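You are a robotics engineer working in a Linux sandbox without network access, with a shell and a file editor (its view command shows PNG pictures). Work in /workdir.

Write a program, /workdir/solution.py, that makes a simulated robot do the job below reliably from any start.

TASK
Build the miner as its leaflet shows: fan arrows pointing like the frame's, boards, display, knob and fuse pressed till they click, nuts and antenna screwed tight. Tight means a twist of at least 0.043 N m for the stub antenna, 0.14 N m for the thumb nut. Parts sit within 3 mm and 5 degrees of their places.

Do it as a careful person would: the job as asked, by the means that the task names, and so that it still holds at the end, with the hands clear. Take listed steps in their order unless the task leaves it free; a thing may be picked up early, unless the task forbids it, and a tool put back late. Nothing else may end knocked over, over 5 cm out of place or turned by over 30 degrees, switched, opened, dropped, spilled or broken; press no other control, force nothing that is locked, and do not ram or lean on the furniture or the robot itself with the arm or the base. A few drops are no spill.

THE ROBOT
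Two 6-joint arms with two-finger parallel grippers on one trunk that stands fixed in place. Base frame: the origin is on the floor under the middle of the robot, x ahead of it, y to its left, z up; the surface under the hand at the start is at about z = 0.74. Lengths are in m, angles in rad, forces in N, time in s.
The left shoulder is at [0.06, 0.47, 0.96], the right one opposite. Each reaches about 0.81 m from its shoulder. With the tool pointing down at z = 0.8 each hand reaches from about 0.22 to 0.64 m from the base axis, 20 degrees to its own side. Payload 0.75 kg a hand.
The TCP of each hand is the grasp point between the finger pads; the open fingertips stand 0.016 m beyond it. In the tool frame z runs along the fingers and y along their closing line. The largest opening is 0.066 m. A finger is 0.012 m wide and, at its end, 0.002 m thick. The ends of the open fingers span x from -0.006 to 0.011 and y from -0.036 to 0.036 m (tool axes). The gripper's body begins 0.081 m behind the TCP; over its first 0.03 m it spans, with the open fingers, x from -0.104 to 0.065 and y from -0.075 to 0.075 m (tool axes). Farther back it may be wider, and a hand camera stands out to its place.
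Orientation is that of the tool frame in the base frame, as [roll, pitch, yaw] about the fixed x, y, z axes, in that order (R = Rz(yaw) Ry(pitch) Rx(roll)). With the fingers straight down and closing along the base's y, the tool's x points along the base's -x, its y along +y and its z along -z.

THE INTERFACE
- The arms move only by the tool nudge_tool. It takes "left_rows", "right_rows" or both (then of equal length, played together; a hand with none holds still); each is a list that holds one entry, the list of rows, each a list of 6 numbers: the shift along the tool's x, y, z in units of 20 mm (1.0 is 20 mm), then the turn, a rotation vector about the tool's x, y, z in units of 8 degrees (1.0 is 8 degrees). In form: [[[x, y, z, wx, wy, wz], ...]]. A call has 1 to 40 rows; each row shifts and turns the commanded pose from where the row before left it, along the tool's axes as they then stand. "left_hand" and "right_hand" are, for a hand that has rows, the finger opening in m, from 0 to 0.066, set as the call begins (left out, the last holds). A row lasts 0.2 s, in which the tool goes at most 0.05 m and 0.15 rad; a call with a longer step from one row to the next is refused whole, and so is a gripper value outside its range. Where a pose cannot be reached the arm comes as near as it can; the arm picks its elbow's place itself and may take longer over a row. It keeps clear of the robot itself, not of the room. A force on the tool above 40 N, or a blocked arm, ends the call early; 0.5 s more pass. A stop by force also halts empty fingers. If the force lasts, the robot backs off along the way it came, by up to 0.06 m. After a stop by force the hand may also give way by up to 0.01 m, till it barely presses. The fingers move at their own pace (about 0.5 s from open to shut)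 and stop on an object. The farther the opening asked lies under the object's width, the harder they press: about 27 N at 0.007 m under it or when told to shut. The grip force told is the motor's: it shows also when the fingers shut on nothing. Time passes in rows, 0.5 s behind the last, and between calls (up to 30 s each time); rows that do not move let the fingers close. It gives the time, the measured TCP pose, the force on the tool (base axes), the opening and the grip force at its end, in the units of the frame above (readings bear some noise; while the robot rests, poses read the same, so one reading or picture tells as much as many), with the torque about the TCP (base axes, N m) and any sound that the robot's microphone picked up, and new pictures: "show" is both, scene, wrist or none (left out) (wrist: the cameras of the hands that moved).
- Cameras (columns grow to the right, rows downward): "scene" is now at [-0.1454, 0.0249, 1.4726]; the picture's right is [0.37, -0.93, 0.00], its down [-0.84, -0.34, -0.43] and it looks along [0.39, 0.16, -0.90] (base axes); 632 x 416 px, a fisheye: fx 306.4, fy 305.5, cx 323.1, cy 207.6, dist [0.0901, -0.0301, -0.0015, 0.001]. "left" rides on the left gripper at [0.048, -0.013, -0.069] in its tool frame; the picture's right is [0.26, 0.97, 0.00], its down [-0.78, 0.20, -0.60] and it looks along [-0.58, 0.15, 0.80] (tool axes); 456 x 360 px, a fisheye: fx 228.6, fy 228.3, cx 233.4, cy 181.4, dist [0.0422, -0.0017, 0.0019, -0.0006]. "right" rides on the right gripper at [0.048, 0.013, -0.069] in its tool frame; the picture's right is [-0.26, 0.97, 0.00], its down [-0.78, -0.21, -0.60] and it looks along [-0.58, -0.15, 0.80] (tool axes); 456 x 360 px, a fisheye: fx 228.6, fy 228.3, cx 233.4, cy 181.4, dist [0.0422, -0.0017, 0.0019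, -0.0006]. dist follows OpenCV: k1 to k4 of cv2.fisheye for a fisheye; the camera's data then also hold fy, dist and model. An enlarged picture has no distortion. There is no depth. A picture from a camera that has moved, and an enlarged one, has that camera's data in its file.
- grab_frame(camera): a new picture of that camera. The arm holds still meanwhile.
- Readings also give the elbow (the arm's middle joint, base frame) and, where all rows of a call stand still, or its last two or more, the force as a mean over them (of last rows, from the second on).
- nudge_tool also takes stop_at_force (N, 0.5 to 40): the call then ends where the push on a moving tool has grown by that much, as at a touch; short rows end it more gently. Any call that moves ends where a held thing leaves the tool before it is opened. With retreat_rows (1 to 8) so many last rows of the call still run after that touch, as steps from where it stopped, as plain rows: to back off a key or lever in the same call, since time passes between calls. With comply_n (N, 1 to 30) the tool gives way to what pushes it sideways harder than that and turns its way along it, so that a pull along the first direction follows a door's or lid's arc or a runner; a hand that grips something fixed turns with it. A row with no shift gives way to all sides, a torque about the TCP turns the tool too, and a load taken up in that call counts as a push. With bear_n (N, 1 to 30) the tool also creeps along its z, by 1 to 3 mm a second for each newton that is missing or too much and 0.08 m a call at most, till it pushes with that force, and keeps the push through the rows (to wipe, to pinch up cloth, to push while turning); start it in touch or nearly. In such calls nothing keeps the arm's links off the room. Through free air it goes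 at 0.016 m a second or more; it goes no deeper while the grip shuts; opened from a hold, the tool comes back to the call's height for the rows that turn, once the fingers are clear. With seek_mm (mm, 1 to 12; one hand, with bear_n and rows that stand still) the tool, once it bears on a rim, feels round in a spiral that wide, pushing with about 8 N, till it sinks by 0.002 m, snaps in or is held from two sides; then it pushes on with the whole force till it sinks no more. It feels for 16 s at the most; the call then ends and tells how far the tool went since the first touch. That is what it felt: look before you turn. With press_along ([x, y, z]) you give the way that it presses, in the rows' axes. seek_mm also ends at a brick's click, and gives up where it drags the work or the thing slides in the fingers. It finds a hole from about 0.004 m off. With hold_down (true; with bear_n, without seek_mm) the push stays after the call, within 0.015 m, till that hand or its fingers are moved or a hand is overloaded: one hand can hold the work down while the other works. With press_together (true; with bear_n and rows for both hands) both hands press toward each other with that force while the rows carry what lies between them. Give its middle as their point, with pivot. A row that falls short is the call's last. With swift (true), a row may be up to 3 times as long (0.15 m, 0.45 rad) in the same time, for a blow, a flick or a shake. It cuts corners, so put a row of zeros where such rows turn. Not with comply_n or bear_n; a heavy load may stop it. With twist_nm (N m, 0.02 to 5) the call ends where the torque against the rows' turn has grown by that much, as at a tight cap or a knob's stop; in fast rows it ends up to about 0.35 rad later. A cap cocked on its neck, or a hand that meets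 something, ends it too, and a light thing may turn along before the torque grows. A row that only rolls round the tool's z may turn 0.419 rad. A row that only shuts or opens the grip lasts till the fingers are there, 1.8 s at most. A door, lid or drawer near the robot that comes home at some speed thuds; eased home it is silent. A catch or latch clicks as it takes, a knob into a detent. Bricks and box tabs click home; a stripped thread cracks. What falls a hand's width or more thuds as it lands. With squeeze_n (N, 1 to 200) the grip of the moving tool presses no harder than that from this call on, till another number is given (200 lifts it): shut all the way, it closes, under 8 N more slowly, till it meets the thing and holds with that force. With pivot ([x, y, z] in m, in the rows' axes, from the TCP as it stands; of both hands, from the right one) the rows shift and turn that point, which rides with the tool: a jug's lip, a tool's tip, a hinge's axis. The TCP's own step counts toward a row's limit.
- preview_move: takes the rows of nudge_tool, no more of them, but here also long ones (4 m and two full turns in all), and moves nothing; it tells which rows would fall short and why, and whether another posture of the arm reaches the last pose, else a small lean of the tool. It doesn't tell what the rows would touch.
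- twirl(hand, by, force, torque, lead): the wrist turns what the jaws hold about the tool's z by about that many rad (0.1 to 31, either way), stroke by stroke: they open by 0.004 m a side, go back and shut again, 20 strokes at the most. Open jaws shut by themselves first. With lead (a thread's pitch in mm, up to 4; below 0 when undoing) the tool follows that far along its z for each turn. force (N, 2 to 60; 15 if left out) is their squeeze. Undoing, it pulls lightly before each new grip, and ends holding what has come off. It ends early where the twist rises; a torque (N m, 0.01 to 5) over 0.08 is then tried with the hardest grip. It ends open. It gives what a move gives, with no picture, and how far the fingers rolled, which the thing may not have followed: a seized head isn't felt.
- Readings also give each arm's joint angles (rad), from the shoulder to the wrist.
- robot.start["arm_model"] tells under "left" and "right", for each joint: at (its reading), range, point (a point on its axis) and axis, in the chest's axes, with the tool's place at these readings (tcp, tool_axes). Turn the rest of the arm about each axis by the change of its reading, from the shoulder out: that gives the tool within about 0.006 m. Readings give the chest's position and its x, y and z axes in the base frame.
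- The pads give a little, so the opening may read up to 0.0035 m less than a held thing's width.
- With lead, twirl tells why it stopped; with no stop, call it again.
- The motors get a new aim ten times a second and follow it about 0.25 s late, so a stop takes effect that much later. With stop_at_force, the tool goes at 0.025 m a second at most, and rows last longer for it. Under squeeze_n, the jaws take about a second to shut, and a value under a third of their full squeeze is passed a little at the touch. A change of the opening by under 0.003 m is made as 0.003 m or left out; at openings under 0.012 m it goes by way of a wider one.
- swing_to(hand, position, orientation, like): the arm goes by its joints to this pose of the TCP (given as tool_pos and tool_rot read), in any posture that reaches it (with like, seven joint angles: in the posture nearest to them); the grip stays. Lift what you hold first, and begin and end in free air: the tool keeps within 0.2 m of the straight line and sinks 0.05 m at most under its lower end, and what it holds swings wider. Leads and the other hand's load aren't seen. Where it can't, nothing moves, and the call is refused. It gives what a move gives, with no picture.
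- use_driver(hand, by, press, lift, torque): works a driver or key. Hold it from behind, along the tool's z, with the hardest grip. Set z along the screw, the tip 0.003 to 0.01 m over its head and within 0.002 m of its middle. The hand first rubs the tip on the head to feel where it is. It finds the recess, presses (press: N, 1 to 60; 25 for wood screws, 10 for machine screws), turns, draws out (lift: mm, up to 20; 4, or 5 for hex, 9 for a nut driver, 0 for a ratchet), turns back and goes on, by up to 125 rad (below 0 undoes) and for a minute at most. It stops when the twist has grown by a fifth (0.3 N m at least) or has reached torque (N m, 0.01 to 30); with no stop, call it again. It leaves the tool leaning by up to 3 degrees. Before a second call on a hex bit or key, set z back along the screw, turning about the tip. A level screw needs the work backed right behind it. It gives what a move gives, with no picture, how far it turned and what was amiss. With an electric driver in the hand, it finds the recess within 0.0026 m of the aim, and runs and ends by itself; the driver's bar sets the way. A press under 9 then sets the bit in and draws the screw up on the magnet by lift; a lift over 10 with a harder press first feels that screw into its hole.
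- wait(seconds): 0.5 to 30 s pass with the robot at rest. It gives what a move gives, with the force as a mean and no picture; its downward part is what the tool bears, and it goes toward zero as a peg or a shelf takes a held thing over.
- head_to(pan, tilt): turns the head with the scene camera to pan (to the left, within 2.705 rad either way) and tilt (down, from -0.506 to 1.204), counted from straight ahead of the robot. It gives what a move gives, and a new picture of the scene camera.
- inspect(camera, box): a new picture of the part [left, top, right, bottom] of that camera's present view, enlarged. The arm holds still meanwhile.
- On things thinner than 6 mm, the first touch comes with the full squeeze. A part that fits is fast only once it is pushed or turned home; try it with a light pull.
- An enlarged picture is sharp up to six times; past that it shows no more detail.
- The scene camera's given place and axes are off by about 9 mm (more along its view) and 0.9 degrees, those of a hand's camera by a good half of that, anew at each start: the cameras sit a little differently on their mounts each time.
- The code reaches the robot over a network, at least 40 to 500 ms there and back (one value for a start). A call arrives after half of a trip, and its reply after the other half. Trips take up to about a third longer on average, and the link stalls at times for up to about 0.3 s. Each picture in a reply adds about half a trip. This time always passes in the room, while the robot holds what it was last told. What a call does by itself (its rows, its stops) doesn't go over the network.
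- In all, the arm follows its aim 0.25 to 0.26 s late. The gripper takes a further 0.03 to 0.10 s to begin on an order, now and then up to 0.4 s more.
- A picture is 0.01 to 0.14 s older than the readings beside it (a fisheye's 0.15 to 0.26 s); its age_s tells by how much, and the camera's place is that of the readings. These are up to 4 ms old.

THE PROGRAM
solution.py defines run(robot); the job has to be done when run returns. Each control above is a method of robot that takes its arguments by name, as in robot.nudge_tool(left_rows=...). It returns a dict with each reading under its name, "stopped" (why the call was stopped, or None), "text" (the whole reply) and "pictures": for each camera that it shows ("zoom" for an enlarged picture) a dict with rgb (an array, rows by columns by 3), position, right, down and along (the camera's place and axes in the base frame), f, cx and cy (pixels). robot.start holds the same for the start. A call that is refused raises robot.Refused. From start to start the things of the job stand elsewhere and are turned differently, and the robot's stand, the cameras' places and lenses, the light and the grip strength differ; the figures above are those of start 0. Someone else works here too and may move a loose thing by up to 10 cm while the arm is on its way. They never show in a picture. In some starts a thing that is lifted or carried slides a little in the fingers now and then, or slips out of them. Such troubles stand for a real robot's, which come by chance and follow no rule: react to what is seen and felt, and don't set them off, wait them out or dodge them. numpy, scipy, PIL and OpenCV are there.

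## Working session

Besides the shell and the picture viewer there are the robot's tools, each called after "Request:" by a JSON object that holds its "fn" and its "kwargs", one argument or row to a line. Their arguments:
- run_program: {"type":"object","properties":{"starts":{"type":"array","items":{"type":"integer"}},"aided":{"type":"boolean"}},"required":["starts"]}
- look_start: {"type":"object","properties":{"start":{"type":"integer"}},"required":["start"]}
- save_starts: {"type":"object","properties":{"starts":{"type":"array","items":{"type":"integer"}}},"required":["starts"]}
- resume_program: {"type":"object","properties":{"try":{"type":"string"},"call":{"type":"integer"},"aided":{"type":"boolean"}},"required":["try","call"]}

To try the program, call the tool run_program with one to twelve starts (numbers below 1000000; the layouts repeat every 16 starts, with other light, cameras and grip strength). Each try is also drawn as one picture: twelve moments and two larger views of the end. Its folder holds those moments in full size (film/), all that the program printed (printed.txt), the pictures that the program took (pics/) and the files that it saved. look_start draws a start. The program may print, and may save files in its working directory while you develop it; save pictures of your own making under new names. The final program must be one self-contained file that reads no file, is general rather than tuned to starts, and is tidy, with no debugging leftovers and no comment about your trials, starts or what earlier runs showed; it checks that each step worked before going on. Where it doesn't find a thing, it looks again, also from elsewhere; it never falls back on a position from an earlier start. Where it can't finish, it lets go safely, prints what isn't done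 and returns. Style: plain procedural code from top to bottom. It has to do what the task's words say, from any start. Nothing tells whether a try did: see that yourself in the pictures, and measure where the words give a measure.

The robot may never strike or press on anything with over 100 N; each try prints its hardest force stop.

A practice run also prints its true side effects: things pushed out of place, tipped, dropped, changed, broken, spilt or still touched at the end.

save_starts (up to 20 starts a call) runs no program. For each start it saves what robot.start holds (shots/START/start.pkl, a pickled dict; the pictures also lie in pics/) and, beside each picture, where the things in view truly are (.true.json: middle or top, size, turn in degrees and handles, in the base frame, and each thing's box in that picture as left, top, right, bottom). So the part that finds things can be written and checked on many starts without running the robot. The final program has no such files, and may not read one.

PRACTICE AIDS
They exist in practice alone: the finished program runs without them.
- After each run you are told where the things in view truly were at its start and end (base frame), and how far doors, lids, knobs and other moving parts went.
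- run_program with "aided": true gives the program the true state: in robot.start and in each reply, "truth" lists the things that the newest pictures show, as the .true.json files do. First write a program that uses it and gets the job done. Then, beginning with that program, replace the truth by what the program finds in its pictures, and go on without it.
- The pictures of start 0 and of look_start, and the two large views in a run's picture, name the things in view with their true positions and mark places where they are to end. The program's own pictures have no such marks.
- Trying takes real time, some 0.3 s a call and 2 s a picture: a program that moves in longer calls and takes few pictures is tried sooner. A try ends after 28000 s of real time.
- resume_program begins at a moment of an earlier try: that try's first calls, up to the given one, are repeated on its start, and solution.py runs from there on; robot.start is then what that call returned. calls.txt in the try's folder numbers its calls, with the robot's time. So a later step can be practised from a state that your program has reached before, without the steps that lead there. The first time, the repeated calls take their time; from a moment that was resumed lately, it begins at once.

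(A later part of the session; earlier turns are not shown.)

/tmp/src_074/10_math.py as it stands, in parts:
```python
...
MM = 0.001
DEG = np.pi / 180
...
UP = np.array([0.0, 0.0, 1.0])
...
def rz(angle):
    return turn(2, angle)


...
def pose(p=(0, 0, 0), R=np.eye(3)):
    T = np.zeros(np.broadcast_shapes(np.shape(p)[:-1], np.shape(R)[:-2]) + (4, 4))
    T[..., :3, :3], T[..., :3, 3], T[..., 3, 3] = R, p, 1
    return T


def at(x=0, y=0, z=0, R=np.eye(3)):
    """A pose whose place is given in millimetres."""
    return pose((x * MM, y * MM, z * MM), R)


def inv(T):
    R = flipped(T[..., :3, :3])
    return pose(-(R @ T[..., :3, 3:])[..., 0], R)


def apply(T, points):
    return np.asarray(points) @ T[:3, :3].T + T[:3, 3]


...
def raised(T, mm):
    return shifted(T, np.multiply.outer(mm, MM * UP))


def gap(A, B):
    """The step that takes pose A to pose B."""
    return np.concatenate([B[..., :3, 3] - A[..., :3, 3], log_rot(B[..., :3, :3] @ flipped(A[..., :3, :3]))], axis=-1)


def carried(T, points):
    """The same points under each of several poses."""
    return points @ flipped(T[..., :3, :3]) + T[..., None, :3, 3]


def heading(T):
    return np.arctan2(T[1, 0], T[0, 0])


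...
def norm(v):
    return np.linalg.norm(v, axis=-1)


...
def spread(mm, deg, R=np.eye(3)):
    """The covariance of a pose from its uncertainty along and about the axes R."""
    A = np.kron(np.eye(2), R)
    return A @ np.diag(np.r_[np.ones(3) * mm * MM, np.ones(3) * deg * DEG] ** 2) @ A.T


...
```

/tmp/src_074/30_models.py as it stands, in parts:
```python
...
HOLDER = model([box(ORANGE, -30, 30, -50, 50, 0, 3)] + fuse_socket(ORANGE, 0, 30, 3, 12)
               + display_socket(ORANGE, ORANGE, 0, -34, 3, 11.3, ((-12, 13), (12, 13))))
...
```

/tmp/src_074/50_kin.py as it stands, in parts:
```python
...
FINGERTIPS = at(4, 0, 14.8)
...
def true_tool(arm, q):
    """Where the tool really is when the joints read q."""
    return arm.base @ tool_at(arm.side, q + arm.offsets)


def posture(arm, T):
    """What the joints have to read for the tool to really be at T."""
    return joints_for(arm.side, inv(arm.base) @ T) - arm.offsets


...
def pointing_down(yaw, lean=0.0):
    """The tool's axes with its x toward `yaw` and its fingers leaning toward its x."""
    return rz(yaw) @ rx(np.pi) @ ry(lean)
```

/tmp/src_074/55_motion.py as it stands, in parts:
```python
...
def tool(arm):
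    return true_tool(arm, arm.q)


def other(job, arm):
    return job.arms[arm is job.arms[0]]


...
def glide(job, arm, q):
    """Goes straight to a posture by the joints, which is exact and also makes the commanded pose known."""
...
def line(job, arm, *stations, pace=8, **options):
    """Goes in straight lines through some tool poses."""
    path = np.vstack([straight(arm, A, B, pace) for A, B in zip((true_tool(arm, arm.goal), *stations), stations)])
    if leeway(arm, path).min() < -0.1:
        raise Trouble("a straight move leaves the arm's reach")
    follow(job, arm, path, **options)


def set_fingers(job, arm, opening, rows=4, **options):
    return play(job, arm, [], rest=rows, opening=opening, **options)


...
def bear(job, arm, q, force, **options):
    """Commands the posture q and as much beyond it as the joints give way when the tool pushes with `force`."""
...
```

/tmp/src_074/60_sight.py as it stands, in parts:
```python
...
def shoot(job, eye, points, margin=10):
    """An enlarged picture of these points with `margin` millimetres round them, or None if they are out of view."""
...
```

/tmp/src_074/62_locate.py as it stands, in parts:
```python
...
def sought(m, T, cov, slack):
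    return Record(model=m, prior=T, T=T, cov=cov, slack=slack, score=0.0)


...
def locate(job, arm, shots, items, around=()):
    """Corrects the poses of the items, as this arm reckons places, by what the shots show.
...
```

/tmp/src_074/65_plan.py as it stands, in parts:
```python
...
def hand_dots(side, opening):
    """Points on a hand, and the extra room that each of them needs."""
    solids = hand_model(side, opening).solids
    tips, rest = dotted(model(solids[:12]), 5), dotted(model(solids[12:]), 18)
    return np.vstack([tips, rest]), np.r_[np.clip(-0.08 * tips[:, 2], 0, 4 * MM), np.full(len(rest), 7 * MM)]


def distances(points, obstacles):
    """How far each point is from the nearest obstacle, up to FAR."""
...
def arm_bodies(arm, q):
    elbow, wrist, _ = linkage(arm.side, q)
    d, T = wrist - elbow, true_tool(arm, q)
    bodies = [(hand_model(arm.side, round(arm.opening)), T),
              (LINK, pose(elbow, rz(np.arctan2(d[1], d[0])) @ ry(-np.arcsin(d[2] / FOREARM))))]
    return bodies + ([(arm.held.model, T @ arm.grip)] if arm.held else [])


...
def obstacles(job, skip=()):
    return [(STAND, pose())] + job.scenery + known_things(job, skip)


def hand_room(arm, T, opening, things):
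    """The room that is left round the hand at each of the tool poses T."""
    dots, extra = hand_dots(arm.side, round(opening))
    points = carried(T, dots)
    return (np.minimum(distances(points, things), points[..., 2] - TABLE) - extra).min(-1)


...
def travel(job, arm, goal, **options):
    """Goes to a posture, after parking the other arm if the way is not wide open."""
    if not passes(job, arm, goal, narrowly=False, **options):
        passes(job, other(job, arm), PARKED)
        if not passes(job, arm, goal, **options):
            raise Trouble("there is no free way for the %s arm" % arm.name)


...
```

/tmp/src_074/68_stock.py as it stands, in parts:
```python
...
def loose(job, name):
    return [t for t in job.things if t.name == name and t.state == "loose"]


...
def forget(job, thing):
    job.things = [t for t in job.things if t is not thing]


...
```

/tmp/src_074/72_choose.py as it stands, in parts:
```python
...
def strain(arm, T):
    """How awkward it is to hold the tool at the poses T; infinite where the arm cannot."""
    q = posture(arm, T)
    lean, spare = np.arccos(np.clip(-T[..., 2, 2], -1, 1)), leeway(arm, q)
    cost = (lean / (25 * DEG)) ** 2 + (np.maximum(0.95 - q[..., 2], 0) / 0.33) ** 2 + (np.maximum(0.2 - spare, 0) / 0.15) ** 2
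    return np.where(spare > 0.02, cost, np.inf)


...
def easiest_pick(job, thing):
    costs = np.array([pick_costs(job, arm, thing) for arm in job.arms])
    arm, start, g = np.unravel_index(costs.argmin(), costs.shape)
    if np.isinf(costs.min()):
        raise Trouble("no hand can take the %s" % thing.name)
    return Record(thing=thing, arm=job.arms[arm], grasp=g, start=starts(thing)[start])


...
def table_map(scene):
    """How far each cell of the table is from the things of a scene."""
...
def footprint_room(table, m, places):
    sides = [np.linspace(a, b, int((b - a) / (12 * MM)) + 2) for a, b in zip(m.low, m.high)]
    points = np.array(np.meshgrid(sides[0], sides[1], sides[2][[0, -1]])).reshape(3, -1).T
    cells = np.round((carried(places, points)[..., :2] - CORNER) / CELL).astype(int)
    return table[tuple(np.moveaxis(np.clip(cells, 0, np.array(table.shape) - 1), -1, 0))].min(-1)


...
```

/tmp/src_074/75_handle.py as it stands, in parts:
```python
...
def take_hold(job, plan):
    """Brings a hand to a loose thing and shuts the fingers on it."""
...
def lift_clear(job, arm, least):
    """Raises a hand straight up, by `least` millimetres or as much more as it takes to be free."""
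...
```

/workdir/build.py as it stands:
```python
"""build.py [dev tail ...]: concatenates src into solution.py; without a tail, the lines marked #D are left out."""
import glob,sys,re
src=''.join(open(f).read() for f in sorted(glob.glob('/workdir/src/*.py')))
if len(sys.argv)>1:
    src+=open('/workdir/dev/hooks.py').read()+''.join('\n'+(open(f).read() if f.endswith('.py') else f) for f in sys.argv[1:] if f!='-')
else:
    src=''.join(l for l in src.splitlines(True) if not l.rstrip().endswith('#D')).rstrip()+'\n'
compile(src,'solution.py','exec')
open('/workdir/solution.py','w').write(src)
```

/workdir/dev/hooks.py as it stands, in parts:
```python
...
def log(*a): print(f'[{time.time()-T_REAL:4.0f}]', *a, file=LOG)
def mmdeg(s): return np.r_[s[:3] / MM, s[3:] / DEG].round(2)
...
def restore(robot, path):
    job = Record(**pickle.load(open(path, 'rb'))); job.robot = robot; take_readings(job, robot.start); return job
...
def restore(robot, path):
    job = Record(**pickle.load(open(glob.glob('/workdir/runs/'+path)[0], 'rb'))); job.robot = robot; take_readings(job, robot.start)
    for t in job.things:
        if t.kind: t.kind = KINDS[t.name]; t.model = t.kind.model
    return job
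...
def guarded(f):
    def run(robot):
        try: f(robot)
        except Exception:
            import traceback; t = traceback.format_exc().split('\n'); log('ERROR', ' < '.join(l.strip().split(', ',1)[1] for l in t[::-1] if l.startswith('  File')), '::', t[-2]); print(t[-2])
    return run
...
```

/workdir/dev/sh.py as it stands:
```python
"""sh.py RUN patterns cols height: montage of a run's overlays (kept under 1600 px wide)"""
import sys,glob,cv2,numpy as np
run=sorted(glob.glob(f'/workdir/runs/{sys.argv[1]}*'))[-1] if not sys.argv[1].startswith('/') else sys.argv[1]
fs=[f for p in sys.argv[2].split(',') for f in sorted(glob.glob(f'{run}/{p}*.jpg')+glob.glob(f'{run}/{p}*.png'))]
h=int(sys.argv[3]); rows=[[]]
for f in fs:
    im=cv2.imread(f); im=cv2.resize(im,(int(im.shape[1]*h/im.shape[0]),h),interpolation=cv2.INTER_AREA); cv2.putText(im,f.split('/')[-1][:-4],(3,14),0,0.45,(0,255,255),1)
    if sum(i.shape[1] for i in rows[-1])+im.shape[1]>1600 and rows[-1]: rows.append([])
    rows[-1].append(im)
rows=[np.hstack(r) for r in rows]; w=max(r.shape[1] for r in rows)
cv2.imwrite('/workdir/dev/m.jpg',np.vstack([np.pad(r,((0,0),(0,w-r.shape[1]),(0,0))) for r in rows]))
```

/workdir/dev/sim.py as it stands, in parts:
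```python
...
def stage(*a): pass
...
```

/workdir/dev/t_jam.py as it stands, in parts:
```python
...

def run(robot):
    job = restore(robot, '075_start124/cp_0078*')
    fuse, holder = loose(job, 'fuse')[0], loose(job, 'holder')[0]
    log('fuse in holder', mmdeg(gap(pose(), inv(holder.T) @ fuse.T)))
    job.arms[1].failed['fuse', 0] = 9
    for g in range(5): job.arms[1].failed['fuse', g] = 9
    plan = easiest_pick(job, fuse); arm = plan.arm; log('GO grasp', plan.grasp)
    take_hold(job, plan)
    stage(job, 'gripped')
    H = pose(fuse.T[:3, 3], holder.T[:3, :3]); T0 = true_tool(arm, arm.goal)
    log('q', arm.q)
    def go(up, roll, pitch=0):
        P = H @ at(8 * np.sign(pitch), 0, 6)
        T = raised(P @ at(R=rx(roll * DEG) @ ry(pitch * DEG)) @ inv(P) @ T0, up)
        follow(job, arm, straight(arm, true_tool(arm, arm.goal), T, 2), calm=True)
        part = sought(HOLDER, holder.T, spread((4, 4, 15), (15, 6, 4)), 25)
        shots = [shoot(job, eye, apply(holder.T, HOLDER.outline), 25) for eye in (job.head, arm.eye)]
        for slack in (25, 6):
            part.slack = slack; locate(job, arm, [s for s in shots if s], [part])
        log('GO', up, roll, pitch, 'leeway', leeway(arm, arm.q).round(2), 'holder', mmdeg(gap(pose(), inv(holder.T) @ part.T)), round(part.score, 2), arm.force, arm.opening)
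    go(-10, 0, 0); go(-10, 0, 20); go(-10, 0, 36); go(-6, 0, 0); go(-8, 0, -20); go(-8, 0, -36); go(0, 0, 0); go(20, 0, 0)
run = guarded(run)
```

View /workdir/dev/m.jpg

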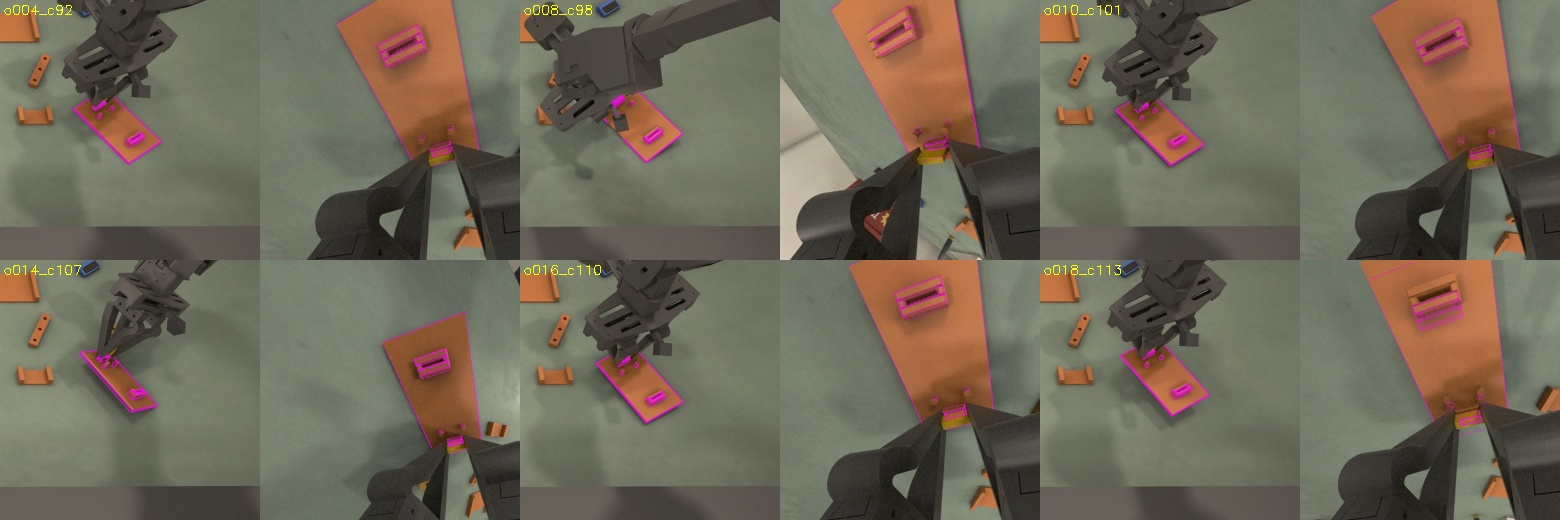

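```bash
cd /workdir && python3 - <<'EOF'
s=open('dev/t_jam.py').read()
s=s[:s.index("def run(robot)")]+'''def run(robot):
    job = restore(robot, '075_start124/cp_0078*')
    fuse, holder = loose(job, 'fuse')[0], loose(job, 'holder')[0]
    plan = easiest_pick(job, fuse); arm = plan.arm; helper = other(job, arm)
    take_hold(job, plan)
    rel = inv(holder.T) @ true_tool(arm, arm.goal)
    lift_clear(job, arm, 50)
    forget(job, holder); forget(job, fuse)
    best = None
    for yaw in range(0, 360, 15):
        S = at(285, -75, 740, rz(yaw * DEG)); T = S @ rel
        if np.isinf(strain(arm, T)) or footprint_room(table_map(obstacles(job)), HOLDER, S[None])[0] < 5 * MM: continue
        busy = [posture(arm, T), posture(arm, raised(T, 25))]
        spots = apply(S, np.array([(x, y, 3) for x in (-24, -12, 0, 12, 24) for y in (-34, -20, -10, 0, 10)]) * MM)
        n, yw, lean = (a.ravel() for a in np.meshgrid(range(len(spots)), np.arange(0, 360, 20) * DEG, np.arange(-60, 61, 15) * DEG))
        P = pose(spots[n] + 5 * MM * np.abs(np.sin(lean))[:, None] * UP, pointing_down(yw, lean)) @ inv(FINGERTIPS)
        cost = strain(helper, P) + norm(spots[n] - apply(S, np.array([0, -34, 3]) * MM)) / (5 * MM)
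        ok = np.flatnonzero(np.isfinite(cost))
        if not len(ok): continue
        bodies = [b for q in busy for b in arm_bodies(arm, q)]
        dots, extra = hand_dots(helper.side, 0)
        room = np.minimum((distances(carried(raised(P[ok], 2), dots), bodies) - extra).min(-1) - 10 * MM, hand_room(helper, raised(P[ok], 3), 0, obstacles(job) + [(HOLDER, S)]))
        cost = np.where(room > 0, cost[ok], np.inf)
        if np.isfinite(cost.min()) and (best is None or cost.min() < best[0]): best = cost.min(), S, P[ok[cost.argmin()]]
    c, S, P = best; T = S @ rel
    log('GO plan', c, heading(S) / DEG, (inv(S) @ P @ FINGERTIPS)[:3, 3] / MM, P[:3, 2])
    travel(job, arm, posture(arm, raised(T, 50)))
    line(job, arm, raised(T, -1), pace=4, calm=True)
    holder.T = S
    def look(tag):
        part = sought(HOLDER, holder.T, spread((4, 4, 15), (15, 6, 4)), 25)
        shots = [shoot(job, eye, apply(holder.T, HOLDER.outline), 25) for eye in (job.head, arm.eye, helper.eye)]
        for slack in (25, 6):
            part.slack = slack; locate(job, arm, [s for s in shots if s], [part])
        log('GO', tag, 'holder', mmdeg(gap(pose(), inv(holder.T) @ part.T)), round(part.score, 2), 'hand', mmdeg(gap(T, tool(arm)))[:3], arm.force, helper.force, arm.opening)
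        return part.T
    set_fingers(job, helper, 0)
    glide(job, helper, posture(helper, P @ at(z=-90)))
    P = look('down') @ inv(S) @ P
    line(job, helper, raised(P, 8)); glide(job, helper, posture(helper, raised(P, -2)))
    bear(job, helper, helper.q, -25 * UP)
    stage(job, 'pressed'); look('pressed')
    for up in (8, 16, 24, 32):
        line(job, arm, raised(T, up), pace=2); look(up)
run = guarded(run)
'''
open('dev/t_jam.py','w').write(s)
EOF
python3 build.py dev/t_jam.py
```

```text
(no output)
```

Request:
{"fn": "resume_program", "kwargs": {
  "try": "075_start124",
  "call": 78
}}

```text
start 124: the program ran to its end; ended at 311 s after 44 calls; force stops 0; side effects: mn stand is still touched; mn fuse is still touched; mn stand does not stay where it was left; picture: runs/080_start124/film.png
truly, at the start (base frame, m): miner frame middle [0.533, 0.154, 0.786], turned 178.0 degrees; case fan middle [0.367, 0.487, 0.77], turned 79.0 degrees; case fan middle [0.473, 0.401, 0.77], turned -98.0 degrees; fan guard middle [0.487, 0.285, 0.78], turned -90.0 degrees; fan guard middle [0.515, 0.285, 0.78], turned -90.0 degrees; copper bus bar middle [0.55, 0.016, 0.744], turned -123.0 degrees; copper bus bar middle [0.452, -0.25, 0.744], turned 61.0 degrees; side panel middle [0.543, 0.285, 0.784], turned -90.0 degrees; side panel middle [0.571, 0.285, 0.784], turned -90.0 degrees; top deck middle [0.477, -0.047, 0.758], turned -151.0 degrees; hash board middle [0.265, 0.138, 0.78], turned -102.0 degrees; hash board middle [0.3, 0.131, 0.78], turned -102.0 degrees; hash board middle [0.335, 0.123, 0.78], turned -102.0 degrees; thumb nut middle [0.421, 0.087, 0.746], turned -90.0 degrees; thumb nut middle [0.449, -0.351, 0.746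], turned -104.0 degrees; control board middle [0.561, -0.173, 0.751], turned -175.0 degrees
truly, at the end (base frame, m): miner frame middle [0.534, 0.149, 0.786], turned 180.0 degrees; case fan middle [0.367, 0.487, 0.77], turned 79.0 degrees; fan guard middle [0.487, 0.285, 0.78], turned -90.0 degrees; fan guard middle [0.515, 0.285, 0.78], turned -90.0 degrees; copper bus bar middle [0.55, 0.016, 0.744], turned -123.0 degrees; copper bus bar middle [0.452, -0.25, 0.744], turned 61.0 degrees; side panel middle [0.543, 0.285, 0.784], turned -90.0 degrees; side panel middle [0.571, 0.285, 0.784], turned -90.0 degrees; top deck middle [0.477, -0.047, 0.758], turned -151.0 degrees; hash board middle [0.265, 0.138, 0.78], turned -102.0 degrees; hash board middle [0.3, 0.131, 0.78], turned -102.0 degrees; hash board middle [0.335, 0.123, 0.78], turned -102.0 degrees; thumb nut middle [0.421, 0.087, 0.746], turned -90.0 degrees; control board middle [0.561, -0.173, 0.751], turned -175.0 degrees; fuse middle [0.303, -0.11, 0.788], turned -156.0 degrees; stub antenna middle [0.652, -0.246, 0.768], turned -85.0 degrees
```

```bash
cd /workdir && grep -E "GO|gripped|ERROR|call |REFUSED" runs/080_start124/log.txt | cut -c1-220; python3 dev/sh.py 080_start124 'o006,o010,o014' 330
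```

```text
[   6]   gripped fuse 4.8 of 5.0 27.6 [ 1.03  1.93 -0.79 -0.46  0.13  0.03]
[ 130] GO plan 10.028225099390855 29.999999999999996 [ 24.   -10.     6.54] [-0.35 -0.61 -0.71]
[ 152] GO down holder [ 5.05 -2.86  1.53 -0.5   0.54 -6.55] 0.69 hand [1.39 0.6  0.16] [-0.6  0.4  0. ] [-2.7  4.3  4.1] 4.4
[ 155] checkpoint 0103_pressed call 103
[ 158] GO pressed holder [ 4.29 -2.88  1.03 -0.04  0.74 -7.19] 0.66 hand [ 0.7  -0.11 -0.25] [0.4 0.5 0.2] [ 0.5 -0.9 29. ] 4.199999999999999
[ 162] GO 8 holder [ 1.65 -3.91  4.   -2.79  1.64 -6.67] 0.66 hand [-0.66 -1.53  4.28] [ 1.3  1.2 -3.6] [ 0.1 -0.2 30.7] 4.199999999999999
[ 166] GO 16 holder [ 1.16 -4.53 11.83 -7.05  1.33 -6.05] 0.63 hand [-1.02 -1.76 14.64] [ 0.1 -0.2 -1.9] [ 1.  -0.6 29.9] 4.199999999999999
[ 169] GO 24 holder [  1.58  -5.14  18.01 -10.92   1.28  -5.56] 0.61 hand [-0.81 -1.07 22.39] [ 0.6 -0.3 -1.2] [-0.1 -0.7 30.7] 4.199999999999999
[ 173] GO 32 holder [  0.84  -6.37  23.6  -14.11   1.51  -5.65] 0.58 hand [-0.88 -1.41 30.74] [-0.1  0.  -2.1] [-0.1 -0.5 30.2] 4.199999999999999
```

View /workdir/dev/m.jpg

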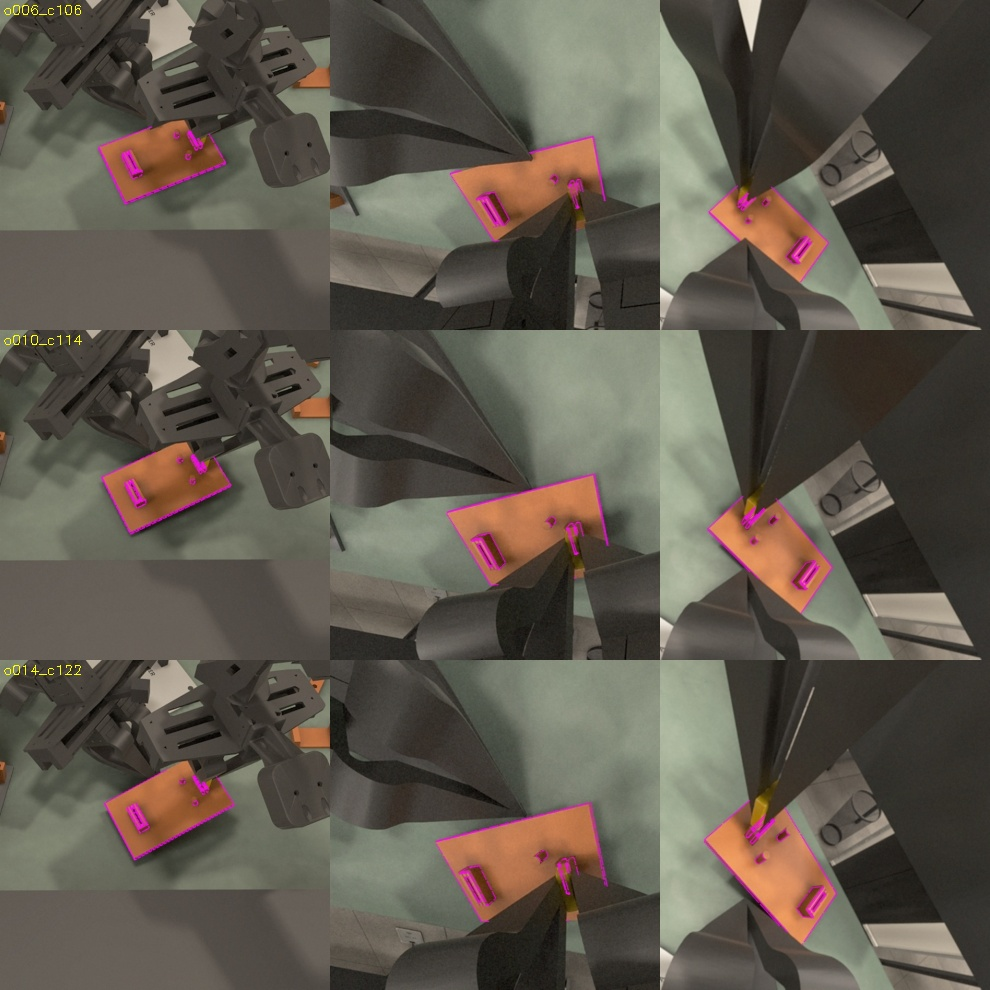

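```bash
cd /workdir; wc -l src/*.py; ls dev
```

```text
   136 src/10_math.py
   100 src/20_solids.py
   143 src/30_models.py
   207 src/40_vision.py
    79 src/50_kin.py
    67 src/52_kinds.py
   190 src/55_motion.py
   113 src/60_sight.py
    55 src/62_locate.py
   176 src/65_plan.py
   208 src/66_find.py
   232 src/68_stock.py
    76 src/70_start.py
   339 src/72_choose.py
   497 src/75_handle.py
   170 src/80_job.py
  2788 total
Tdc.pkl
Tsmall.pkl
all.sh
all2.sh
an1.py
an2.py
an3.py
base0.py
cal011.pkl
cal1.py
cal2.py
calset.py
crop.py
det.py
draw.py
env.py
errmodel.py
ev.sh
fallen.py
fing1.py
fing2.py
fing3.py
fit_board.py
fit_frame.py
gauge008.pkl
hooks.py
lg.sh
lib.py
lint.py
m.jpg
m1.jpg
m2.jpg
mem.py
mont.py
off.py
par_antenna.pkl
par_board.pkl
par_ctrl.pkl
par_deck.pkl
par_display.pkl
par_fingers.pkl
par_frame.pkl
par_frame2.pkl
par_fuse.pkl
par_guard.pkl
par_holder.pkl
par_knob.pkl
par_nut.pkl
par_panel.pkl
par_rack1.pkl
par_rack2.pkl
pmodels.py
prof.py
r1.py
reach1.py
rect.py
reloc.py
sag.py
sfm.py
sfm008.pkl
sfm009.log
sfm009.pkl
sh.py
sim.py
sub.py
survey.py
t_cal.py
t_drop.py
t_fan.py
t_ins.py
t_jam.py
t_l0.py
t_pan.py
t_res.py
t_steer.py
t_tq.py
t_views.py
top0.png
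top1.png
top10.png
top11.png
top12.png
top13.png
top14.png
top15.png
top2.png
top3.png
top4.png
top5.png
top6.png
top7.png
top8.png
top9.png
tops0.jpg
tops1.jpg
tops2.jpg
tops3.jpg
truth.pkl
```

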